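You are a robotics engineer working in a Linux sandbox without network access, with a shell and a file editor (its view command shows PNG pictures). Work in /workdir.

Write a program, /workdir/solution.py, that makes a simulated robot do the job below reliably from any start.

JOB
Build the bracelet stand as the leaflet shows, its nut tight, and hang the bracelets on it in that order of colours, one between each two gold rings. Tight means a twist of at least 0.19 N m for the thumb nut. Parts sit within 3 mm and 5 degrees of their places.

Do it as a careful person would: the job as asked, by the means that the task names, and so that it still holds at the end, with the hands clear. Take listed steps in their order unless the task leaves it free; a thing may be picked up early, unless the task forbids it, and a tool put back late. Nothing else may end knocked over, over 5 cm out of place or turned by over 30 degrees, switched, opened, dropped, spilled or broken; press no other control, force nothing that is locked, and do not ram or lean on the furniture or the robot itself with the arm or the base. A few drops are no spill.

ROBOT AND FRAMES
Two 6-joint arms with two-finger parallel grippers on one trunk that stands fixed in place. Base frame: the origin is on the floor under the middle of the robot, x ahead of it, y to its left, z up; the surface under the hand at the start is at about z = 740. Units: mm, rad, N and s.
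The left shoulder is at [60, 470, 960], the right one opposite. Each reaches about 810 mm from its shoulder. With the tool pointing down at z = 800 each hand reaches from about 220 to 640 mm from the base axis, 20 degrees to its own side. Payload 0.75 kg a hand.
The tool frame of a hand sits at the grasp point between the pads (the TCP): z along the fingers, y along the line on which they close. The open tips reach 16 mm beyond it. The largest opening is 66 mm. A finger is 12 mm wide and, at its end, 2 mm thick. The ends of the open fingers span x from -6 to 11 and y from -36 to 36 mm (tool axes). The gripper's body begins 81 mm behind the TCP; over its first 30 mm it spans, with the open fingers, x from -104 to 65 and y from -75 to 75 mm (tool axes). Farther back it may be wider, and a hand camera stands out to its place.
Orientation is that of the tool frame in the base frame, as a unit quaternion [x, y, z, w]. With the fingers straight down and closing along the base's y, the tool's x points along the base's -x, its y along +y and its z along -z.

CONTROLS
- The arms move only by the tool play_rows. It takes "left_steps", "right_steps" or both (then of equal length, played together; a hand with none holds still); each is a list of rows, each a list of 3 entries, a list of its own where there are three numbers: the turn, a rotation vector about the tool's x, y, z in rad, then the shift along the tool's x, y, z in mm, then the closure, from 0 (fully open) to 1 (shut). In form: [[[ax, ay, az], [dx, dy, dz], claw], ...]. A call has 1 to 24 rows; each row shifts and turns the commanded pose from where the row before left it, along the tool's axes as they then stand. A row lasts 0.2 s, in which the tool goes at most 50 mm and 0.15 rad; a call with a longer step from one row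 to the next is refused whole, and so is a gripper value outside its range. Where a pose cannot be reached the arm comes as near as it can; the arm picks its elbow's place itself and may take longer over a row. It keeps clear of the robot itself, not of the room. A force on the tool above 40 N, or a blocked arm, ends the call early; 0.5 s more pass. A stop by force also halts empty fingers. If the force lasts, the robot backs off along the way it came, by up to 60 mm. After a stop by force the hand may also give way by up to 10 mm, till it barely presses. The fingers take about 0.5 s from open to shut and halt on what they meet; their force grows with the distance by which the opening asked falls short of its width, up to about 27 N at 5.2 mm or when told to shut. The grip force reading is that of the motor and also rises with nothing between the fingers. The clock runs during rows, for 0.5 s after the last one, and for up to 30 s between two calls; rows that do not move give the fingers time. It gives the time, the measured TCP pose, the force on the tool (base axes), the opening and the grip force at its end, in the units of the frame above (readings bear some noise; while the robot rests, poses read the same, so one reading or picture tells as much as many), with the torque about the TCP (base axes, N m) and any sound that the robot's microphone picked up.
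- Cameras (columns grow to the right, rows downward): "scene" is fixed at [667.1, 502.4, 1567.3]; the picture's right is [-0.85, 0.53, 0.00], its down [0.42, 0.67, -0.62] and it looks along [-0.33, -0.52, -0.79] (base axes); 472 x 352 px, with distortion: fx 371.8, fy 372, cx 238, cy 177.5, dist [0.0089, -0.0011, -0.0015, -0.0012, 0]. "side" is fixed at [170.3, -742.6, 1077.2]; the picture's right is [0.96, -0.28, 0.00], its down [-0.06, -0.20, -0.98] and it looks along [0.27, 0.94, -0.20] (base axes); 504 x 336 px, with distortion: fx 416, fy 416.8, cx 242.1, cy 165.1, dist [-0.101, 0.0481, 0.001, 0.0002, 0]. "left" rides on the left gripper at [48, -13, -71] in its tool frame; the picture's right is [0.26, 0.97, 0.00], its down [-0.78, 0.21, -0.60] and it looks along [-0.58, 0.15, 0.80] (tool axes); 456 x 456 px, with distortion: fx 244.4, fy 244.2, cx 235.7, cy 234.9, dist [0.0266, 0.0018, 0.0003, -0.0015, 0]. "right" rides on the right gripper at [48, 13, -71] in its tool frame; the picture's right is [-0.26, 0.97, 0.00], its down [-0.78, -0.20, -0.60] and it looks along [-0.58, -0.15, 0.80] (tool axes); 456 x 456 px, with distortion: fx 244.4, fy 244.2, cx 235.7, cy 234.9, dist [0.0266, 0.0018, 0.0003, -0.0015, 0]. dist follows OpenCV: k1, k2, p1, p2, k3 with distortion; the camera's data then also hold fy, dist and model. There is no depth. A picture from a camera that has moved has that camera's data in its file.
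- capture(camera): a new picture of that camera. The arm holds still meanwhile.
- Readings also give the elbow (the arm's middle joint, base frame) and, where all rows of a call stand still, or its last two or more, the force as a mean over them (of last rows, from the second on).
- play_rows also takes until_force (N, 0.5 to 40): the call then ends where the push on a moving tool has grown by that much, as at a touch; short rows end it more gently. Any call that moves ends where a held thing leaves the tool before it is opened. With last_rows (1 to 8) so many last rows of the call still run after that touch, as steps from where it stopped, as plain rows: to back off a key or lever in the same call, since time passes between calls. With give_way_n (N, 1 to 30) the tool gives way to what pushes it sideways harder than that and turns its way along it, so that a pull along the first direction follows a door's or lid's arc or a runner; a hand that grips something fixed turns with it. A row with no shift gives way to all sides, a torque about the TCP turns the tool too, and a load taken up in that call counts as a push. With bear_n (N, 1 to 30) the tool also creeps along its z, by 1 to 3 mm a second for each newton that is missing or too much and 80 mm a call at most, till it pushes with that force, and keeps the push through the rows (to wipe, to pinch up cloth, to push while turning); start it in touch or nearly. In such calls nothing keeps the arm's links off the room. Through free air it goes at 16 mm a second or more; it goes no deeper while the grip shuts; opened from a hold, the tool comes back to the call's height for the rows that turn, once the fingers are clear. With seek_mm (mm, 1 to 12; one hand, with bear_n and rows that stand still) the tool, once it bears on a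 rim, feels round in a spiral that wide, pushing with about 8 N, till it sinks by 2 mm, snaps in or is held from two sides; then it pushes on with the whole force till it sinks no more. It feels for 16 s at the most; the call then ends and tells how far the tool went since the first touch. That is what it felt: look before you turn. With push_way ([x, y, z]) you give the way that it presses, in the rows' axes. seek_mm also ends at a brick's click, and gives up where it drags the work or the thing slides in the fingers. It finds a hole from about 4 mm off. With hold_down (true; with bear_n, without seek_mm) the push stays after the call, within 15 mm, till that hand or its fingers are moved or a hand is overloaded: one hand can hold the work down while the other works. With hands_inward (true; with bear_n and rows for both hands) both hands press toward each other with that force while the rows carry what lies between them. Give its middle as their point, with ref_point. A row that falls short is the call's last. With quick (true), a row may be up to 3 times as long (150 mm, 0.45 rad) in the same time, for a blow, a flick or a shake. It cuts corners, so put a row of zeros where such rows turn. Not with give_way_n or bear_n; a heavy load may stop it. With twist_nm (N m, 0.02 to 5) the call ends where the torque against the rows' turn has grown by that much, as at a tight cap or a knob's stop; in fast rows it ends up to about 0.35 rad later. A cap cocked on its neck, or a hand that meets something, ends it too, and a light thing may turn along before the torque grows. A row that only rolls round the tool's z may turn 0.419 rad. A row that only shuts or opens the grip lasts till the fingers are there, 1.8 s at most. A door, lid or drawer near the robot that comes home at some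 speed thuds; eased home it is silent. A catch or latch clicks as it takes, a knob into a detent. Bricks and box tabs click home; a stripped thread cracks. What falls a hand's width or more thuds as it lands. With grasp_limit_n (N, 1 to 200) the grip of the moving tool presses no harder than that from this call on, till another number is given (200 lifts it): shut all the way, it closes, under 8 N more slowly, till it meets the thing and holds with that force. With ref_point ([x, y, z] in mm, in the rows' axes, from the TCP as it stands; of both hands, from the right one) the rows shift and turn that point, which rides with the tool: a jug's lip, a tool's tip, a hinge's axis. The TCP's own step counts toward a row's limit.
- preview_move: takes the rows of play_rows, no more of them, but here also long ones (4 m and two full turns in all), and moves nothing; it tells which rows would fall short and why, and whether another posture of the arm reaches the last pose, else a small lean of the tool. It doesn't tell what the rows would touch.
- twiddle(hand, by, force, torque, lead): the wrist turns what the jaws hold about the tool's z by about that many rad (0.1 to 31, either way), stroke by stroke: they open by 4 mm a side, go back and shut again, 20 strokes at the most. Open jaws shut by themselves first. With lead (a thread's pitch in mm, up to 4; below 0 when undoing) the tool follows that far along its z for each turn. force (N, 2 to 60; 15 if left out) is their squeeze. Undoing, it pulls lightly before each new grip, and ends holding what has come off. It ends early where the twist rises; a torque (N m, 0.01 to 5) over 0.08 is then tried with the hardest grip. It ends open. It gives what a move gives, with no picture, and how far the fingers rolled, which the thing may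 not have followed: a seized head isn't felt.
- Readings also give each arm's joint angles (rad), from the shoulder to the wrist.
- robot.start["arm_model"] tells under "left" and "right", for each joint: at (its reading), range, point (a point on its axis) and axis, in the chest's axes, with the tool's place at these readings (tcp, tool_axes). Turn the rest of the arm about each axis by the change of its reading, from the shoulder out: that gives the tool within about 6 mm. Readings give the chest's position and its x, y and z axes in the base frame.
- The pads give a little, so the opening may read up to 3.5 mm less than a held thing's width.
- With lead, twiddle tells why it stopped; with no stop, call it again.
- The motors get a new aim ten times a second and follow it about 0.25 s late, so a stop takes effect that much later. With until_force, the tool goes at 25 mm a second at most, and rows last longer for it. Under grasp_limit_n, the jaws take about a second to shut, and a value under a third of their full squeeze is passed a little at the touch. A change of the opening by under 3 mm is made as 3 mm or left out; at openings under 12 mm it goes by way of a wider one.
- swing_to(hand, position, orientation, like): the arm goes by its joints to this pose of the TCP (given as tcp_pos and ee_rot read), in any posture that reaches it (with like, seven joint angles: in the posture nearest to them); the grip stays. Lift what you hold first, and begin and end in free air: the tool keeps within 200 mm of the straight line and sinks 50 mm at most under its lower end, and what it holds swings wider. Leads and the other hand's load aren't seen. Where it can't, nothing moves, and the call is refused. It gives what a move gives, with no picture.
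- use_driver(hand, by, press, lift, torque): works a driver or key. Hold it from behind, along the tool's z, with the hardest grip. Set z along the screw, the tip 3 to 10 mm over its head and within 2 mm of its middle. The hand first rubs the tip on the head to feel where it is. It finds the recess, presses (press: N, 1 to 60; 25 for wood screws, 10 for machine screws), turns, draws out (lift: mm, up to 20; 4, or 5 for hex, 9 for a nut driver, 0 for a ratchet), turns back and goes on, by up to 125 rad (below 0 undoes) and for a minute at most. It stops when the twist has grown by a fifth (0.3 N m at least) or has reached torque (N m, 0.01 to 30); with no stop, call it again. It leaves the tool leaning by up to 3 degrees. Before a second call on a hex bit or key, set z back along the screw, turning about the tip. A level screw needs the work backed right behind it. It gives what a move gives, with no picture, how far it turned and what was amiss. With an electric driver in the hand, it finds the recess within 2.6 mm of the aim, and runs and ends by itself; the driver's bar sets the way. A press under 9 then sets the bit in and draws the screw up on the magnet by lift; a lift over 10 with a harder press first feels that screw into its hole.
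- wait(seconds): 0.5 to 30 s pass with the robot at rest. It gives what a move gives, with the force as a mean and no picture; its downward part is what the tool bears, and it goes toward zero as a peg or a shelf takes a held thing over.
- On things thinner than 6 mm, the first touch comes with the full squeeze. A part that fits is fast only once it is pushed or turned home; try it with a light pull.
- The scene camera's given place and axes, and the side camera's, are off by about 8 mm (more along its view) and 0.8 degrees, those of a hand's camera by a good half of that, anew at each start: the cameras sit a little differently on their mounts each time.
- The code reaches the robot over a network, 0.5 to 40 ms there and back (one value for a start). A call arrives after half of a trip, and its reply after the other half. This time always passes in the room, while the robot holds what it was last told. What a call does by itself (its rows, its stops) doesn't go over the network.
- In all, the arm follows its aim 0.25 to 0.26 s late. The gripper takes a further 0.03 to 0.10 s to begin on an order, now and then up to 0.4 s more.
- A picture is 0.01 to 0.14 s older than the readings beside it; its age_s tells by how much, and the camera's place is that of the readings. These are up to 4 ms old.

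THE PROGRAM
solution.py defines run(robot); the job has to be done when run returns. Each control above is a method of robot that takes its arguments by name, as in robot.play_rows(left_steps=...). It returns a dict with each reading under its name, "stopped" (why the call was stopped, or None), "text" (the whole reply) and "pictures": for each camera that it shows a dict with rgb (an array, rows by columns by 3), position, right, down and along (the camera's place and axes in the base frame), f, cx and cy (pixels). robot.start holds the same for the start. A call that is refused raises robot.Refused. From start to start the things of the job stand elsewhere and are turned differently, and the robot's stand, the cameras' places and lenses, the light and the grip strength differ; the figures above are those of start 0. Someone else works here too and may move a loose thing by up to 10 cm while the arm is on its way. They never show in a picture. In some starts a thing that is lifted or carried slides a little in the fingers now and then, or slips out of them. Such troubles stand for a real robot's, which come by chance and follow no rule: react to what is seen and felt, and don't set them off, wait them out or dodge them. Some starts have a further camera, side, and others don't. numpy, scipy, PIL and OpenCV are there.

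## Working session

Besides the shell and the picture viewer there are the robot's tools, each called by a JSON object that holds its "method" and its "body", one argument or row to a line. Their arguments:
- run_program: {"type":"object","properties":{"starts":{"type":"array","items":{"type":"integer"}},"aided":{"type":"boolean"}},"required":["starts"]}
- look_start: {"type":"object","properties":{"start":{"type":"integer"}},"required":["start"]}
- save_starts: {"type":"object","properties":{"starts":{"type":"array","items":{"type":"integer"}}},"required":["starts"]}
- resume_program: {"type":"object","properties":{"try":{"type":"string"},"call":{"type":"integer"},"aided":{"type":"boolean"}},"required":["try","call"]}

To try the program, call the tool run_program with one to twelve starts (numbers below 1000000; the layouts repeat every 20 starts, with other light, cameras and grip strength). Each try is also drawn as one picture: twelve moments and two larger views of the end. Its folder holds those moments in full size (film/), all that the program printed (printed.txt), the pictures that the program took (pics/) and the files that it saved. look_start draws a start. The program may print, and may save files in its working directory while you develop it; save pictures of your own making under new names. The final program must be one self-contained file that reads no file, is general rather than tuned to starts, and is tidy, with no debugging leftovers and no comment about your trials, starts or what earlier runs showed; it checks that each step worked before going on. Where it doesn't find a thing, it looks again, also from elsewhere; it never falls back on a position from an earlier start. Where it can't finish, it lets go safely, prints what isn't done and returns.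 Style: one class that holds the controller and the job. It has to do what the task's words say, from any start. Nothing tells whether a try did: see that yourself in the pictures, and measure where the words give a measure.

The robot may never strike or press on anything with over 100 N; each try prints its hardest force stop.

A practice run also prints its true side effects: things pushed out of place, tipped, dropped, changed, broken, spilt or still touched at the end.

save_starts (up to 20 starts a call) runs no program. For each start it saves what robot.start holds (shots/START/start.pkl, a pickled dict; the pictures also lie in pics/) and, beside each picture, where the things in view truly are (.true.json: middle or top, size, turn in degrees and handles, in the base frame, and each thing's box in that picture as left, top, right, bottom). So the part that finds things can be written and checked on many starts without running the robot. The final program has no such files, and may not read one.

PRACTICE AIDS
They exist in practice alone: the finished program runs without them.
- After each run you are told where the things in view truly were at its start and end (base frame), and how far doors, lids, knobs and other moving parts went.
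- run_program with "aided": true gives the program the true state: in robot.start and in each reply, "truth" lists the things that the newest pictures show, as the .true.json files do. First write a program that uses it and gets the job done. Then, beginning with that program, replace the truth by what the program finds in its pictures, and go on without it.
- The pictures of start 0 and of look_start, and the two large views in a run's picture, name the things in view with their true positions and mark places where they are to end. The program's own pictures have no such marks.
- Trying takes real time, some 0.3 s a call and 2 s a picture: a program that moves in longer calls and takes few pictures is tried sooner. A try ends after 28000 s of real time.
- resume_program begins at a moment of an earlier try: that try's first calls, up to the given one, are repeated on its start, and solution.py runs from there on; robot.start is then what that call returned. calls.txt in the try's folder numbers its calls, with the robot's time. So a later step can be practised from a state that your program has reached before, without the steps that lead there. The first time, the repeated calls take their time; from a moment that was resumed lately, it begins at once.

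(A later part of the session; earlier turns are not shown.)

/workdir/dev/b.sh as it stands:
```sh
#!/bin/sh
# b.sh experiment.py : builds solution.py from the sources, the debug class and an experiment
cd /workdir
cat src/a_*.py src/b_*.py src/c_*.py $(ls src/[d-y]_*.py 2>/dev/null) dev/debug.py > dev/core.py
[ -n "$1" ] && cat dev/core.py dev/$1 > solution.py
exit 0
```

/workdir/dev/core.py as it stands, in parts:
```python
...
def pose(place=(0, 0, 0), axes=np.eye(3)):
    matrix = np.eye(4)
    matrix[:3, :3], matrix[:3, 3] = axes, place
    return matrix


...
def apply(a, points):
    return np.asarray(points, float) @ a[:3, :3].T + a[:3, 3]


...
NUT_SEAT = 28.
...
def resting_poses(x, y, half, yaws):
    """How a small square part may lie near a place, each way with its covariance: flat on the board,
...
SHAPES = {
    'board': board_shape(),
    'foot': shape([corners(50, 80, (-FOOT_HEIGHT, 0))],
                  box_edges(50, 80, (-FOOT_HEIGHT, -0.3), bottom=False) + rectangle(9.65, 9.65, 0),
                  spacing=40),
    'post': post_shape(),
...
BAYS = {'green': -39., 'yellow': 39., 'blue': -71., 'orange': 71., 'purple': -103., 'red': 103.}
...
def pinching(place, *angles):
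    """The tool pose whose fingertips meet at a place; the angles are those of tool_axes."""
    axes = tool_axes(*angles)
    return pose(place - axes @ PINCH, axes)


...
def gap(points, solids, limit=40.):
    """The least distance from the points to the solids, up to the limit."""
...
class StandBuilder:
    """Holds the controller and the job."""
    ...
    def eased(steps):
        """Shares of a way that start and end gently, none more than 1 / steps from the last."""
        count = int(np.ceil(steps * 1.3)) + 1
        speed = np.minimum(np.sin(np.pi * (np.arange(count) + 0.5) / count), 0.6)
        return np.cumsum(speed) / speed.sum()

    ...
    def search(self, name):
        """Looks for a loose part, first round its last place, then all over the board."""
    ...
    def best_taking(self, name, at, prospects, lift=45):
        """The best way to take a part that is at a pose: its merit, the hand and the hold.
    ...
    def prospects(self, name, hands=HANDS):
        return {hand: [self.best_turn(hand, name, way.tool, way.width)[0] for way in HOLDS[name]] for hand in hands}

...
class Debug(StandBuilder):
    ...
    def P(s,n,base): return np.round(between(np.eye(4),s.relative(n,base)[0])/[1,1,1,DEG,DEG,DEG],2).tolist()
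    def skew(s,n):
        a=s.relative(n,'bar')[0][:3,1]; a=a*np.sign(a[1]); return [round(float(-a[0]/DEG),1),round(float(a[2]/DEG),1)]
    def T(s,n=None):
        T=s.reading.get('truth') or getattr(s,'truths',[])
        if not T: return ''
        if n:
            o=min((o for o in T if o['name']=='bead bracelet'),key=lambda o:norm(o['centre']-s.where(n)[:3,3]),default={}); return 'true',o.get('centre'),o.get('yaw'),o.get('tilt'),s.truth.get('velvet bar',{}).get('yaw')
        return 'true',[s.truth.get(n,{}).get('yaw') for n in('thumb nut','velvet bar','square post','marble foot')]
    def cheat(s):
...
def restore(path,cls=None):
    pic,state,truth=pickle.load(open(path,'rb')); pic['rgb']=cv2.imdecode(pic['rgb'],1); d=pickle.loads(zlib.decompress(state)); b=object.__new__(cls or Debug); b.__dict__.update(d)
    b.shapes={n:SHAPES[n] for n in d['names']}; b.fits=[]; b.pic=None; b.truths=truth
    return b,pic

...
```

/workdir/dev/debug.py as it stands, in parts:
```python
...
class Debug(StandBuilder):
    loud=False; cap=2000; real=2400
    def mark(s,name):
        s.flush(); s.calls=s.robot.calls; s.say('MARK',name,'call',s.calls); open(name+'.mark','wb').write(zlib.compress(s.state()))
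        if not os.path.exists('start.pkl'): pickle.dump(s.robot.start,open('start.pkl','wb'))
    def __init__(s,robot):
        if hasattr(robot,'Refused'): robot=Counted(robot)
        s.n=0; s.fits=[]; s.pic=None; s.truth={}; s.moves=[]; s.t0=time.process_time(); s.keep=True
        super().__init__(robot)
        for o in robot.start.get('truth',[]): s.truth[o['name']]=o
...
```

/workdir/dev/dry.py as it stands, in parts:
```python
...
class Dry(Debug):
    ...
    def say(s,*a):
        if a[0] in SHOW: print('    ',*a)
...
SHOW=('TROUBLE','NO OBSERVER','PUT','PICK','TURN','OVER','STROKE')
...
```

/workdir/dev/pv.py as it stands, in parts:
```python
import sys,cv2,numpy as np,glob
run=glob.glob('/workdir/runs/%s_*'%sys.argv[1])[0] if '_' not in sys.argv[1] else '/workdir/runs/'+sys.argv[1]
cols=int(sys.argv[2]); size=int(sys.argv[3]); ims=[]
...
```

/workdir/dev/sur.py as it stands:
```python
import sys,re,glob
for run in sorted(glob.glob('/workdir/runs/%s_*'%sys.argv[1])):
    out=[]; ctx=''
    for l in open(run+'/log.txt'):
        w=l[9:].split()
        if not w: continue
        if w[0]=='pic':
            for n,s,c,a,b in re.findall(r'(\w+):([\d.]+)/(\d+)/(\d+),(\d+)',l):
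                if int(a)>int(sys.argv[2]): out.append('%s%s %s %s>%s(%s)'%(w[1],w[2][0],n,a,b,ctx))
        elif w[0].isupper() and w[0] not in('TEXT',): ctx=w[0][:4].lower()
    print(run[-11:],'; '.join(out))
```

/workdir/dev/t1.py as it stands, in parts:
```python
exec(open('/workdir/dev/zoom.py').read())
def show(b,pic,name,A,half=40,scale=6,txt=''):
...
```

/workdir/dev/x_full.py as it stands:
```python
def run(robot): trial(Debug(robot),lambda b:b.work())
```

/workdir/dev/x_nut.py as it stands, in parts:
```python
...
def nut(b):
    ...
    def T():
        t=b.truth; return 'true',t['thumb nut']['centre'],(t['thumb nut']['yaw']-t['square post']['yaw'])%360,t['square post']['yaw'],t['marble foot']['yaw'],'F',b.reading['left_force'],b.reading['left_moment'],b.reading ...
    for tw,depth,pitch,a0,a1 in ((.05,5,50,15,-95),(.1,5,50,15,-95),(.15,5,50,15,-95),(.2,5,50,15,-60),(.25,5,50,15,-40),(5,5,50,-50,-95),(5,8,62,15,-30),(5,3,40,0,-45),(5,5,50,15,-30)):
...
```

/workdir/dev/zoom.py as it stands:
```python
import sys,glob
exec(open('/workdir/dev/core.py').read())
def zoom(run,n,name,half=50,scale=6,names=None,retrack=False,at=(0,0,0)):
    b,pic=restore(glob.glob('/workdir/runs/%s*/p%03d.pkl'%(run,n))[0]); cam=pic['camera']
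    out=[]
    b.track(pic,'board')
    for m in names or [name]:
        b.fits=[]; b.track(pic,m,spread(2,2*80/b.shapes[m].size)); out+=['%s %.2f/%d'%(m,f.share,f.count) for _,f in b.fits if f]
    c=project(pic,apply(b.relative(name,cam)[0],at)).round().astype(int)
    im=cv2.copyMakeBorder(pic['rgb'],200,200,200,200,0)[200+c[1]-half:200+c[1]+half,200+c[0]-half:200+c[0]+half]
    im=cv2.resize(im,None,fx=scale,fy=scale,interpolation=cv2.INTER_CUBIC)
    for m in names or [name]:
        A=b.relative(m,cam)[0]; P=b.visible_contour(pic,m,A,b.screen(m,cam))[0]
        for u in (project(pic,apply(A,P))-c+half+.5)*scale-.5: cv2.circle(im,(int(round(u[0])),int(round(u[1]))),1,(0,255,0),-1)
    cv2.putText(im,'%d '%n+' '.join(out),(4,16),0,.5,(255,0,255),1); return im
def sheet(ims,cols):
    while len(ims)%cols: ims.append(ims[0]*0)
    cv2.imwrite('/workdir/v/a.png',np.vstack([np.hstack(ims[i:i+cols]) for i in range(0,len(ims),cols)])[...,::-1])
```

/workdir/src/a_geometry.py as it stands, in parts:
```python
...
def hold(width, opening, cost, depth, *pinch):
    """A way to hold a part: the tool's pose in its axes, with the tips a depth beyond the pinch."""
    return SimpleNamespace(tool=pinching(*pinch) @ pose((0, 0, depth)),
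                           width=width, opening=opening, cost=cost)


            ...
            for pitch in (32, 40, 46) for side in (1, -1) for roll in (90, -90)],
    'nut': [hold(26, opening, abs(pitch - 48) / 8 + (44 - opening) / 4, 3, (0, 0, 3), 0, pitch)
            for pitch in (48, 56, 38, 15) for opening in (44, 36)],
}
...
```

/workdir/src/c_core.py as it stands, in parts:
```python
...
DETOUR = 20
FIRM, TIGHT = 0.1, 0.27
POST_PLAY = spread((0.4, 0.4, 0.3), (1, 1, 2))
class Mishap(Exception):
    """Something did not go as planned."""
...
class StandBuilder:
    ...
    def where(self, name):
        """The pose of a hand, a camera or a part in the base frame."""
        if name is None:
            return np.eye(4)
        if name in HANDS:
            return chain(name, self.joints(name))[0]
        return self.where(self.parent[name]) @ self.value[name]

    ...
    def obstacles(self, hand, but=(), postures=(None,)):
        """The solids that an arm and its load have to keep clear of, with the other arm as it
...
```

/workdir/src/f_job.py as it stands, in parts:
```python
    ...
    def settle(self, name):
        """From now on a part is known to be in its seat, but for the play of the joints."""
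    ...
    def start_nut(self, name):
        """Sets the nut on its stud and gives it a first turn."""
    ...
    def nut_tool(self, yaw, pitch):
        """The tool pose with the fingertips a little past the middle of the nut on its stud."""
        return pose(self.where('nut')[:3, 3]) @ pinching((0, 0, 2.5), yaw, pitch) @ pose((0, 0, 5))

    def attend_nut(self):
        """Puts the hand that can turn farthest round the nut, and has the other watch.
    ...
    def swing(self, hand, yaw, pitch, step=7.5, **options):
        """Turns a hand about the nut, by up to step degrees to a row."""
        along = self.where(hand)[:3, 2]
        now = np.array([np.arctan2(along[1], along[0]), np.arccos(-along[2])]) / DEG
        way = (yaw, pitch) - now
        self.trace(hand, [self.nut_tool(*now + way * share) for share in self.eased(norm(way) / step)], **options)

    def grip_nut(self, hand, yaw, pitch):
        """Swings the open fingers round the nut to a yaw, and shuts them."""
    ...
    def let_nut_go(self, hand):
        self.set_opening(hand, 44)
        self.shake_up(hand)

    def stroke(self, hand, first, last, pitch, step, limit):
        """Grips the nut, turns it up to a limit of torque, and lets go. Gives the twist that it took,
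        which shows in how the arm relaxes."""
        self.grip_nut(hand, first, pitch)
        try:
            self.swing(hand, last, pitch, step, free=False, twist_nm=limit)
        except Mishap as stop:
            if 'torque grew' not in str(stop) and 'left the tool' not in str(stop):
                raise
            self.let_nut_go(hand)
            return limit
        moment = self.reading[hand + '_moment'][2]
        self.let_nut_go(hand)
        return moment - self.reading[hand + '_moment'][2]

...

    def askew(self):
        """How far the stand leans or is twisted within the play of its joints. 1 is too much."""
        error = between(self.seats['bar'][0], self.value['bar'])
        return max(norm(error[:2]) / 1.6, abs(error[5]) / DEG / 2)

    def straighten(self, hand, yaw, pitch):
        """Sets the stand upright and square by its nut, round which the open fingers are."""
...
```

```bash
cd /workdir; sed -i 's/cap=2000; real=2400/cap=2200; real=6000/' dev/debug.py; for s in 28 36 23 22 25 26 31 33; do echo "== $s $(grep -c stroke runs/038_start$s/log.txt) $(grep STROKE runs/038_start$s/log.txt | cut -c10-)"; grep stroke runs/038_start$s/log.txt | sed -e 's/^\[[ 0-9.]*\] stroke//' | awk '{printf "%s ", $1}'; echo; grep stroke runs/038_start$s/log.txt | tail -10 | sed -e 's/^\[[ 0-9.]*\] stroke//' -e "s/('true', //" -e 's/\.0,/,/g' -e 's/\.0\])/]/' ; done
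```

```text
== 28 24 STROKE left 25 -90 50
0.11 0.03 0.02 -0.02 0.02 0.09 0.15 0.09 -0.04 0.05 0.05 0.15 0.04 0.05 0.07 0.1 0.05 0.01 0.16 0.4 0.45 0.39 0.44 0.45 
 0.07 0 28.64 -0.58 0.0 [-92, -92, -92, -90]
 0.1 0 28.35 -0.52 0.0 [155, -92, -92, -90]
 0.05 0 28.16 -0.48 0.0 [40, -92, -92, -90]
 0.01 0 27.8 1.46 0.0 [-72, -87, -90, -90]
 0.16 0 27.97 1.29 0.0 [173, -88, -90, -90]
 0.4 1 27.85 2.35 -0.0 [112, -88, -90, -90]
 0.45 2 27.86 2.56 -0.0 [111, -87, -89, -90]
 0.39 3 27.89 2.98 -0.0 [110, -87, -89, -90]
 0.44 4 27.88 2.95 -0.0 [109, -87, -89, -90]
 0.45 5 27.81 2.67 -0.0 [108, -87, -89, -90]
== 36 24 STROKE left 5 -85 56
0.14 0.16 0.18 0.14 0.15 0.14 0.14 0.21 0.26 0.21 0.14 0.2 0.17 0.15 0.19 0.16 0.18 0.22 0.18 0.19 0.12 0.19 0.15 0.16 
 0.19 0 29.73 -0.58 0.0 [-46, -91, -91, -90]
 0.16 0 29.56 -0.74 0.0 [-133, -92, -92, -90]
 0.18 0 29.1 -0.78 0.0 [136, -92, -92, -90]
 0.22 0 29.03 0.36 0.0 [50, -89, -90, -90]
 0.18 0 28.6 0.22 0.0 [-42, -89, -90, -90]
 0.19 1 28.53 -1.25 -0.0 [-153, -91, -92, -90]
 0.12 2 28.4 -1.67 -0.0 [-173, -92, -92, -90]
 0.19 3 28.17 -2.27 -0.0 [165, -92, -92, -90]
 0.15 4 28.05 -1.94 -0.0 [143, -92, -91, -90]
 0.16 5 28.02 -1.65 -0.0 [128, -92, -91, -90]
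== 23 24 STROKE left 25 -90 50
0.03 0.14 0.07 0.16 0.0 0.1 0.07 0.05 0.02 0.08 0.09 0.06 0.08 0.08 0.04 0.03 0.07 0.08 0.16 0.24 0.33 0.39 0.27 0.31 
 0.04 0 29.17 -0.56 0.0 [-82, -92, -92, -90]
 0.03 0 28.88 -1.4 0.0 [166, -94, -91, -90]
 0.07 0 28.4 -1.83 0.0 [52, -95, -92, -90]
 0.08 0 28.17 -1.25 0.0 [-60, -93, -92, -90]
 0.16 0 27.67 -1.12 0.0 [-173, -93, -92, -90]
 0.24 1 27.76 -2.43 0.0 [124, -92, -92, -90]
 0.33 2 27.75 -0.75 0.0 [113, -91, -90, -90]
 0.39 3 27.71 -1.48 0.0 [111, -91, -91, -90]
 0.27 4 27.77 -1.76 0.0 [110, -92, -91, -90]
 0.31 5 27.73 -1.1 0.0 [110, -91, -90, -90]
== 22 25 STROKE left 25 -90 50
0.12 0.02 0.06 0.12 0.1 0.11 0.06 0.09 0.21 0.17 0.14 0.13 0.08 0.13 0.14 0.17 0.0 0.08 0.39 0.12 0.12 0.07 0.16 0.19 0.27 
 0.17 0 29.06 1.95 0.0 [-127, -85, -88, -90]
 0.0 0 28.77 1.39 0.0 [125, -87, -90, -90]
 0.08 0 28.42 1.73 0.0 [18, -86, -89, -90]
 0.39 0 28.08 1.38 0.0 [-92, -87, -90, -90]
 0.12 1 27.73 -0.02 0.0 [166, -90, -92, -90]
 0.12 2 27.82 0.16 -0.0 [165, -90, -92, -90]
 0.07 2 27.81 0.18 -0.0 [165, -90, -92, -90]
 0.16 2 27.87 0.29 -0.0 [165, -90, -92, -90]
 0.19 3 27.71 0.25 -0.0 [161, -90, -92, -90]
 0.27 4 27.78 1.65 -0.0 [161, -88, -90, -90]
== 25 30 STROKE left 5 -85 56
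-0.01 0.03 0.08 0.02 0.06 0.02 0.09 0.2 0.12 0.02 0.05 0.07 0.02 0.04 0.04 0.07 0.13 0.07 0.02 0.05 0.01 0.08 0.23 0.26 0.0 0.16 0.42 0.32 0.27 0.36 
 0.01 0 28.18 -0.51 0.0 [98, -91, -91, -90]
 0.08 0 27.95 -0.78 0.0 [10, -92, -92, -90]
 0.23 0 27.84 1.57 0.0 [-80, -87, -90, -90]
 0.26 1 27.4 0.71 -0.0 [169, -89, -92, -90]
 0.0 1 27.54 0.78 -0.0 [160, -89, -92, -90]
 0.16 1 27.63 0.4 -0.0 [160, -89, -92, -90]
 0.42 2 27.53 2.24 -0.0 [141, -88, -90, -90]
 0.32 3 28.01 2.49 -0.0 [140, -87, -90, -90]
 0.27 4 27.32 0.86 -0.0 [138, -89, -91, -90]
 0.36 5 27.93 1.66 -0.0 [138, -88, -91, -90]
== 26 26 STROKE left 40 -75 50
0.09 0.05 0.02 0.11 0.09 0.02 -0.01 -0.01 0.03 0.3 0.04 0.08 0.08 0.08 0.01 0.13 0.04 0.18 0.05 0.07 0.16 0.33 0.28 0.28 0.27 0.12 
 0.04 0 28.0 0.82 0.0 [118, -89, -91, -90]
 0.18 0 27.99 0.35 0.0 [118, -89, -91, -90]
 0.05 0 27.95 1.33 0.0 [-18, -89, -91, -90]
 0.07 0 27.81 0.68 0.0 [-18, -89, -91, -90]
 0.16 0 27.51 0.69 0.0 [-133, -89, -91, -90]
 0.33 1 27.87 1.06 0.0 [122, -89, -91, -90]
 0.28 2 27.66 0.66 0.0 [121, -89, -91, -90]
 0.28 3 27.59 0.68 0.0 [120, -89, -91, -90]
 0.27 4 27.54 0.1 0.0 [119, -90, -91, -90]
 0.12 5 27.77 0.44 0.0 [119, -90, -91, -90]
== 31 26 STROKE left 25 -90 50
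0.07 0.13 0.09 0.1 0.06 0.05 0.2 0.08 0.11 0.09 0.11 0.05 0.1 0.18 0.11 0.07 0.15 -0.02 0.08 0.3 -0.04 0.16 -0.04 0.16 0.27 0.14 
 0.15 0 28.87 0.79 0.0 [-54, -88, -90, -90]
 -0.02 0 28.4 0.36 0.0 [175, -89, -92, -90]
 0.08 0 28.37 0.32 0.0 [175, -89, -92, -90]
 0.3 0 28.08 1.29 0.0 [60, -87, -90, -90]
 -0.04 0 27.69 -0.0 0.0 [-49, -90, -92, -90]
 0.16 0 27.9 0.23 0.0 [-49, -90, -92, -90]
 -0.04 0 27.43 0.19 -0.0 [-52, -89, -92, -90]
 0.16 0 27.9 0.32 0.0 [-52, -89, -92, -90]
 0.27 1 27.93 1.47 0.0 [-56, -89, -91, -90]
 0.14 2 28.08 0.22 0.0 [-58, -89, -92, -90]
== 33 24 STROKE left 25 -90 50
0.11 0.01 0.01 0.04 0.11 0.08 0.05 0.08 0.08 0.08 0.07 0.04 0.0 0.04 0.1 0.03 0.07 0.04 0.16 0.15 0.11 0.14 0.13 0.18 
 0.1 0 29.26 -0.1 0.0 [-73, -90, -91, -90]
 0.03 0 28.93 0.14 0.0 [172, -90, -91, -90]
 0.07 0 28.59 0.08 0.0 [58, -90, -91, -90]
 0.04 0 28.21 0.75 0.0 [-55, -88, -90, -90]
 0.16 0 27.96 0.4 0.0 [-165, -89, -91, -90]
 0.15 1 27.85 -0.01 -0.0 [139, -90, -91, -90]
 0.11 2 27.76 0.05 -0.0 [138, -90, -91, -90]
 0.14 3 27.73 -0.33 -0.0 [137, -90, -91, -90]
 0.13 4 27.56 -0.38 -0.0 [136, -90, -91, -90]
 0.18 5 27.91 -0.55 -0.0 [134, -90, -91, -90]
```

```bash
cd /workdir; cat > dev/t10.py <<'E'
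exec(open('/workdir/dev/zoom.py').read())
import re
for d in sorted(glob.glob('/workdir/runs/%s_*'%sys.argv[1])):
    L=open(d+'/log.txt').read().split('\n'); idx=[i for i,l in enumerate(L) if '] stroke' in l]
    def tr(i,step):
        while 0<=i<len(L):
            m=re.search(r'pic (\d+)',L[i])
            if m:
                b,pic=restore(d+'/p%03d.pkl'%int(m[1])); T={o['name']:o for o in b.truths}
                if 'thumb nut' in T and 'square post' in T: return T['thumb nut']['yaw']-T['square post']['yaw']
            i+=step
        return np.nan
    out=[]
    for k,i in enumerate(idx[-11:]):
        j=idx[idx.index(i)-1]; stop=[re.search(r'row (\d+)',l)[1]+('T' if 'torque' in l else 'L') for l in L[j:i] if 'stopped in' in l]
        mv=max(n for n in range(j,i) if ' move ' in L[n] or 'stopped in' in L[n])
        a=tr(mv,-1); c=tr(mv,1); out.append('%.0f%s'%((a-c+20)%360-20,'['+stop[0]+']' if stop else ''))
    ff=max(restore(f)[0].reading['left_finger_force'] for f in sorted(glob.glob(d+'/p0[5-9]0.pkl')))
    print(d[-7:],'grip',ff,' '.join(out))
print((StandBuilder.eased(115/7.5)*115).round())
E
python dev/t10.py 038
```

```text
start22 grip 27.2 109 106 108 109 100 0 1 0 4[5T] 0 2[6T]
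start23 grip 33.4 116 113 113 112 113 58[17T] 5 13 1 1[11T] 1
start25 grip 33.3 94 87 92 87 22 9 8[4T] 13 1 1[12T] 0
start26 grip 32.1 108 21 115 21 115 90[21T] 15 1 1 1[15T] 0
start28 grip 33.0 112 113 115 114 115 53[11T] 8 2 1 1 1
start31 grip 33.4 108 108 21 117 106 1 2[4T] 1 5[23L] 0[5T] 1
start33 grip 33.4 115 115 114 114 109 55[13T] 1 1 1 1 2
start36 grip 33.7 91 86 91 88 92 87 22 20 22 23 15
[  1.   3.   8.  13.  20.  27.  34.  40.  47.  54.  61.  68.  75.  81.  88.  95. 102. 107. 112. 114. 115.]
```

```bash
cd /workdir; python - <<'E'
f='src/f_job.py'; s=open(f).read()
a=s.index("    def stroke("); b=s.index("    def askew(")
s=s[:a]+'''    def stroke(self, hand, first, last, pitch, limit):
        """Grips the nut, turns it and lets it go. Tells whether its twist reached the limit."""
        self.grip_nut(hand, first, pitch)
        try:
            self.swing(hand, last, pitch, (first - last) / 15, free=False, twist_nm=limit)
        except Mishap as stop:
            if 'torque grew' not in str(stop) and 'left the tool' not in str(stop):
                raise
        reached = 'torque grew' in str(self.reading['stopped'])
        self.let_nut_go(hand)
        return reached

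    def tighten(self, name):
        """Runs the nut down in long strokes, then turns it slowly till it has twice withstood the twist
        that is asked for. The joints' friction comes on top of the limit, so it may be lowered a little
        where the fingers have been slipping for long."""
        if self.parent[name] != 'bar':
            self.start_nut(name)
        hand, first, last, pitch = self.attend_nut()
        middle, slow, withstood = (first + last) / 2, 0, 0
        for _ in range(3000 // (first - last) + 16):
            if self.value[name][2, 3] > NUT_SEAT + 0.6:
                reached = self.stroke(hand, first, last, pitch, TIGHT)
            else:
                slow += 1
                limit = np.interp(slow, (9, 14), (TIGHT, 0.15))
                reached = self.stroke(hand, min(middle + 30, first), max(middle - 30, last), pitch, limit)
            withstood += reached and self.value[name][2, 3] < NUT_SEAT + 1
            self.say('stroke', reached, slow, self.P(name, 'bar')[2], self.P('bar', 'foot')[5], self.P('foot', 'board')[5], self.T())
            if withstood == 2:
                return self.straighten(hand, middle, pitch)
        raise Mishap('the nut is not tight')

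'''+s[b:]
s=s.replace("pinching((0, 0, 2.5), yaw, pitch) @ pose((0, 0, 5))","pinching((0, 0, 4), yaw, pitch) @ pose((0, 0, 5.5))")
open(f,'w').write(s)
f='src/c_core.py'; s=open(f).read(); s=s.replace("FIRM, TIGHT = 0.1, 0.27","TIGHT = 0.19"); open(f,'w').write(s)
E
sh dev/b.sh; grep -h -e 'FOUND nut' -e 'PICK nut' runs/038_start28/log.txt | cut -c1-110; cat > dev/zones.py <<'E'
__n=__name__; __name__='x'; exec(open('/workdir/dev/dry.py').read()); SHOW=()
st,name=int(sys.argv[1]),sys.argv[2]; b=Dry(st)
for n in ('post','sleeve','bar') if name=='nut' else ('post',): b.settle(n)
pro=b.prospects(name); solids=b.obstacles('left',but=(name,),postures=()); B=b.where('board'); half=13.2 if name=='nut' else 16
rng=np.random.default_rng(0)
xs=range(*eval(sys.argv[3])); ys=range(*eval(sys.argv[4]))
print('x/y '+''.join('%4d'%y for y in ys))
for x in xs:
    row=''
    for y in ys:
        yaw=rng.uniform(0,90); g=list(resting_poses(x,y,11 if name=='nut' else 16,[0 if name=='nut' else yaw]))
        at=min(g,key=lambda g:norm(g[0][:2,3]-(x,y)))[0]
        if at[2,2]>.99: at[:2,3]=x,y
        if gap(apply(B@at,SHAPES[name].points[SHAPES[name].points[:,2]>0]),solids)<0: row+='   .'; continue
        m=b.best_taking(name,B@at,pro)[0]; row+='%4d'%m if m>-99 else '   X'
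    print('%4d'%x+row,flush=True)
E
cd v; (timeout 550 python ../dev/zones.py 0 nut 20,210,12 130,340,25 > z1.txt 2>&1 & timeout 550 python ../dev/zones.py 1 nut 20,210,12 130,340,25 > z2.txt 2>&1; wait); paste z1.txt z2.txt
```

```text
[  30.0] FOUND nut [100.95, 225.15, 8.01, -0.03, 0.05, -2.46] [(1.55, 0.61, 22, [110.0, 225.0, 8.0]), (1.55, 0
[ 343.4] FOUND nut [99.65, 224.52, 7.99, 0.03, 0.08, -4.41] [(1.68, 0.54, 45, [101.0, 228.0, 8.0]), (1.67, 0.5
[ 343.4] PICK nut left 9.2 [ 1.3 -7.3 -6.7] [99.65, 224.52, 7.99, 0.03, 0.08, -4.41]
x/y  130 155 180 205 230 255 280 305 330	x/y  130 155 180 205 230 255 280 305 330
  20   .   .   .   .   .   .   9   8   9	  20   .   .   .   .   .   .   8   4   4
  32   .   .   .   .   .   .   9  11   9	  32   .   .   .   .   .   .   8   4   4
  44   .   .   .   .   .   .   9  13   9	  44   .   .   .   .   .   .   8   4   4
  56   X   X   X -25 -15   5   9  13   9	  56   X   X   X   X   X -24   8   5   4
  68  -2   7   7   7   7   9   9  13   9	  68   X   X -27 -21 -21  -6   8   8   4
  80   7   6   9   9   9   9   9  13   9	  80  -9 -15  -9  -4   2   7   8   8   4
  92   8   9   9   9   9   9   9  13   9	  92   X  -8   3   4   4   8   8   8   4
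 104   5   7   9   9   9   9   9  13   9	 104 -19   4 -12   4   8   8   8   8   4
 116   9   9   9   9   9   9   9  13   9	 116  -4   4  -4   4   8   8   8   5   4
 128   9   9   9   9   9   9   9  12   9	 128   4   3   4   4   8   8   8   4   4
 140   9   9   9   9   9   9  14  12   9	 140   4   4   4   4   8   8   8   4   4
 152   X   X   X   X   X   X   X   7   9	 152   X   X   X   X   X   X   X   4   4
 164 -13  -8   0   2   8   7   7   8   9	 164 -16 -15  -7  -5  -5  -5   1   3   4
 176 -10   1   4   4   8   8   8   8   9	 176  -6   1   2   3   3   3   3   3   4
 188   .   .   .   .   .   .   .   .   9	 188   .   .   .   .   .   .   .   .   4
 200   .   .   .   .   .   .   .   .   9	 200   .   .   .   .   .   .   .   .   4
```

```bash
cd /workdir; python - <<'E'
def sub(f,a,b):
    s=open(f).read(); assert s.count(a)==1,(f,a,s.count(a)); open(f,'w').write(s.replace(a,b))
sub('src/a_geometry.py',"""    'nut': [hold(26, opening, abs(pitch - 48) / 8 + (44 - opening) / 4, 3, (0, 0, 3), 0, pitch)
            for pitch in (48, 56, 38, 15) for opening in (44, 36)],""","""    'nut': [hold(26, opening, abs(pitch - 48) / 8 + (44 - opening) / 4, 3, (0, 0, z), 0, pitch)
            for opening, z in ((44, 3), (36, 3), (33, 5.5)) for pitch in (48, 56, 38, 70, 84, 20, 0)],""")
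E
sh dev/b.sh; cd v; time (timeout 550 python ../dev/zones.py 0 nut 56,180,12 130,310,25 > z1.txt 2>&1 & timeout 550 python ../dev/zones.py 1 nut 56,180,12 130,310,25 > z2.txt 2>&1; wait); paste z1.txt z2.txt
```

```text
x/y  130 155 180 205 230 255 280 305	x/y  130 155 180 205 230 255 280 305
  56   X   X -17   0   0   5  12  13	  56   X   X   X -34 -16 -15  11   5
  68   1  12  12  12  12  12  12  13	  68   X   X -27 -20 -15  -1  12   9
  80   7   6  12  12  12  12  12  13	  80  -7 -15  -7   0   4   9  12  10
  92   8  12  12  12  12  12  12  13	  92   X  -8   3   4   4  12  12  10
 104   5   7  10  12  12  12  12  13	 104 -18   4 -12   4  11  12  12   8
 116  12  12  12  12  12  12  12  13	 116  -4   4  -4   4   8  12  12   8
 128  11  12  11  12  12  12  12  12	 128   4   3   4   4   8  12  12  10
 140  12  12  12  12  12  12  14  12	 140   4   4   4   4   8  12  12  10
 152 -39 -17 -16 -13 -11 -11 -11  11	 152   X -18 -16 -13 -11 -11 -11   6
 164   0   0   0   2   9   9   9  12	 164 -13   0   0  -1  -1   0   1   3
 176 -10   4   4   4  11  10  11  11	 176  -6   1   2   3   3   3   3   3
real	2m4.837s
user	3m37.925s
sys	0m0.291s
```

```bash
cd /workdir/v; time (timeout 560 python ../dev/zones.py 0 sleeve -176,180,16 60,340,40 > z1.txt 2>&1 & timeout 560 python ../dev/zones.py 1 sleeve -176,180,16 60,340,40 > z2.txt 2>&1; wait); paste z1.txt z2.txt
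```

```text
x/y   60 100 140 180 220 260 300	x/y   60 100 140 180 220 260 300
-176  -9  -9  -8  -8   1  -8   6	-176   7   7   7   7   6   7   7
-160  -9  -8  -9  -8  -9   5   1	-160  -8  -8   7   3   3   5   7
-144   . -11   8   8  -5  12   8	-144   .  -7   7   8   8   4   8
-128   .   .   .  -9  -8   5   9	-128   .   .   .  -8   7   7   7
-112   .   .   .  -8  -5  11  -8	-112   .   .   .   7   7   7   8
 -96   .   .   .  -6  11   8  -7	 -96   .   .   .   7   7   7  -7
 -80   .   .   .   6  11   5   6	 -80   .   .   .   7   7   5   6
 -64   . -10   .   .   .   .   8	 -64   . -10   .   .   .   .   7
 -48  -8  -9   .   .   .   .  -7	 -48  -8  -9   .   .   .   .  -3
 -32  -9  -9   .   .   .   .   0	 -32  -9  -9   .   .   .   .  -3
 -16  -9  -9   .   .   .   .  -8	 -16 -11  -9   .   .   .   .  -8
   0   X   X   .   .   .   .   1	   0   X   X   .   .   .   .   1
  16   .   .   .   .   .   .   3	  16   .   .   .   .   .   .   3
  32   . -10   .   .   .   .   2	  32   . -20   .   .   .   .   2
  48   . -11   .   .   .   .   0	  48   . -36   .   .   .   .  -8
  64   .   .  -9  -9  -9   7   0	  64   .   . -19 -13 -13  -9   2
  80   .  -9  -7  -9   .  11   5	  80   . -21 -17 -20   .   7   5
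  96   .   .  -8   9   .  11  -2	  96   .   . -16 -22   .   7  -8
 112   .   .  -7  -8   .  -5   7	 112   .   .   3 -14   .  -5   6
 128   .  -8  -8  -9   .   7  -8	 128   . -13 -17 -14 -18  -9  -8
 144   4   4   1   1   4   3   3	 144 -29 -17 -14 -18  -8  -3   3
 160   2   5  12 -10   8  12   7	 160   X -10   5 -28  -5   8   7
 176   X   X  -8  -8  -8  -8   .	 176   X   X -18 -20 -16 -17   .
real	1m9.793s
user	1m41.185s
sys	0m0.232s
```

```bash
cd /workdir; grep -h HUNG runs/038_start*/log.txt | cut -c1-150; cat > dev/t11.py <<'E'
exec(open('/workdir/dev/zoom.py').read())
import re
for d in sorted(glob.glob('/workdir/runs/%s_*'%sys.argv[1])):
    L=open(d+'/log.txt').read().split('\n')
    for i,l in enumerate(L):
        if 'HUNG' not in l: continue
        name=l.split('HUNG')[1].split()[0]; n=max(int(m[1]) for m in (re.search(r'pic (\d+)',x) for x in L[:i]) if m); out=[]
        for k in range(n-4,n+1):
            b,pic=restore(d+'/p%03d.pkl'%k)
            try: c,_=restore(d+'/p%03d.pkl'%(k+1))
            except Exception: c=b
            o=min((o for o in b.truths if o['name']=='bead bracelet'),key=lambda o:norm(o['centre']-b.where(name)[:3,3])); bar=[t for t in b.truths if t['name']=='velvet bar'][0]
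            out.append('%3.0f/%4.1f %s'%((o['yaw']-bar['yaw']-90+90)%180-90,c.skew(name)[0],(np.array(o['centre'])-bar['centre']-(0,BAYS[name],0)).astype(int)))
        print(d[-7:],name[:4],' | '.join(out))
E
python dev/t11.py 038; cat dev/sur.py
```

```text
[ 924.5] HUNG green True [ 0.  -0.1 -0. ] [-0.3, 0.0] -2.03 ('true', [494.0, -4.0, 905.0], 178.0, 90, -91.0)
[ 937.7] HUNG green True [-0.1  0.2 -0.5] [-0.3, -0.6] 1.26 ('true', [597.0, -4.0, 905.0], -179.0, 90, -88.0)
[ 911.6] HUNG green True [-0.5  0.3 -0.1] [-1.0, -0.0] -1.35 ('true', [495.0, -3.0, 905.0], 180.0, 90, -90.0)
[ 859.4] HUNG green True [ 0.9 -0.6 -0.9] [0.5, -1.0] -2.57 ('true', [595.0, -5.0, 904.0], 178.0, 90, -92.0)
[ 953.6] HUNG yellow True [-0.1  0.3 -0.1] [-0.4, 0.3] -1.07 ('true', [596.0, 74.0, 905.0], 179.0, 90, -92.0)
start23 gree   0/-0.4 [0 0 0] |  -1/-0.5 [ 0  0 -2] |  -1/-0.6 [0 0 0] |  -1/-0.1 [-1  0 -7] |  -1/-0.3 [-1  0 -8]
start25 gree   0/-0.0 [  4 -80   0] |   1/ 0.2 [ 2  0 -1] |  -1/-0.0 [3 0 1] |  -1/ 0.0 [ 2  0 -7] |  -1/-0.3 [ 2  0 -8]
start33 gree   4/-0.0 [  2 -78  -3] |   4/-0.4 [ 2  1 -2] |  -3/-0.1 [ 0 -1 -1] |  -4/ 0.1 [ 1  1 -7] |   0/-1.0 [ 0  1 -8]
start36 gree   2/-0.1 [  -2 -108   -1] |   1/-0.5 [ -3 -79   0] |   0/-0.6 [0 0 2] |  -1/ 0.4 [ 1 -1 -8] |   0/ 0.5 [ 0  0 -9]
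start36 yell   0/-0.2 [ 5 80  0] |   0/-0.4 [3 2 1] |   1/-0.2 [2 1 0] |   1/-0.1 [ 1  1 -7] |   1/-0.4 [ 1  0 -8]cat: dev/sur.py: No such file or directory
```

```bash
cd /workdir; ls dev | tr '\n' ' '; du -sh runs; find runs -type d \( -name pics -o -name film \) -path '*038*' | xargs du -sh | head -3; sh dev/b.sh x_full.py
```

```text
at3.pkl b.sh core.py debug.py dry.py dsum.py e1.py e2.py e3.py e4.py f1.py f2.py f3.py fit0.py g1.py g2.py g3.py g4.py kin.py lg.sh mont.py pv.py t1.py t10.py t11.py t2.py t3.py t4.py t5.py t6.py t7.py t8.py t9.py vis0.py x2.py x_all.py x_br.py x_full.py x_nut.py x_post.py x_prev.py x_r.py x_sl.py x_sv.py xlib.py zones.py zoom.py 999M	runs
3.0M	runs/038_start23/film
65M	runs/038_start23/pics
2.6M	runs/038_start22/film
xargs: du: terminated by signal 13
```

```bash
cd /workdir; ls; ls dev src runs; wc -l src/*.py solution.py; du -sh runs; cat dev/b.sh; cat dev/x_full.py
```

```text
all_true.txt
dev
pics
runs
shots
solution.py
src
src_030
src_034
src_035
start0
v
dev:
at3.pkl
b.sh
core.py
debug.py
dry.py
dsum.py
e1.py
e2.py
e3.py
e4.py
f1.py
f2.py
f3.py
fit0.py
g1.py
g2.py
g3.py
g4.py
kin.py
lg.sh
mont.py
pv.py
t1.py
t10.py
t11.py
t2.py
t3.py
t4.py
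t5.py
t6.py
t7.py
t8.py
t9.py
vis0.py
x2.py
x_all.py
x_br.py
x_full.py
x_nut.py
x_post.py
x_prev.py
x_r.py
x_sl.py
x_sv.py
xlib.py
zones.py
zoom.py

runs:
003_start3
004_start3
004_start6
005_start3
006_start3
007_start3
008_start3
008_start6
009_start3
010_start3
011_start3
012_start3
013_start3
014_start3
015_start3
016_start3
017_start3
018_start3
019_start16
020_start16
021_start3
022_start3
023_start3
024_start3
025_start3
026_start3
027_start3
028_start3
029_start16
029_start3
030_start0
030_start1
030_start16
030_start3
031_start3
032_start3
034_start0
034_start1
034_start16
034_start3
035_start10
035_start11
035_start12
035_start13
035_start14
035_start2
035_start4
035_start5
035_start6
035_start7
035_start8
035_start9
036_start4
037_start15
037_start17
037_start18
037_start19
037_start20
037_start21
037_start23
037_start27
037_start28
037_start29
037_start32
037_start36
038_start22
038_start23
038_start25
038_start26
038_start28
038_start31
038_start33
038_start36

src:
a_geometry.py
b_pictures.py
c_core.py
d_find.py
e_hands.py
f_job.py
   468 src/a_geometry.py
   191 src/b_pictures.py
   515 src/c_core.py
   136 src/d_find.py
   189 src/e_hands.py
   307 src/f_job.py
  1914 solution.py
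  3720 total
999M	runs
#!/bin/sh
# b.sh experiment.py : builds solution.py from the sources, the debug class and an experiment
cd /workdir
cat src/a_*.py src/b_*.py src/c_*.py $(ls src/[d-y]_*.py 2>/dev/null) dev/debug.py > dev/core.py
[ -n "$1" ] && cat dev/core.py dev/$1 > solution.py
exit 0
def run(robot): trial(Debug(robot),lambda b:b.work())
```

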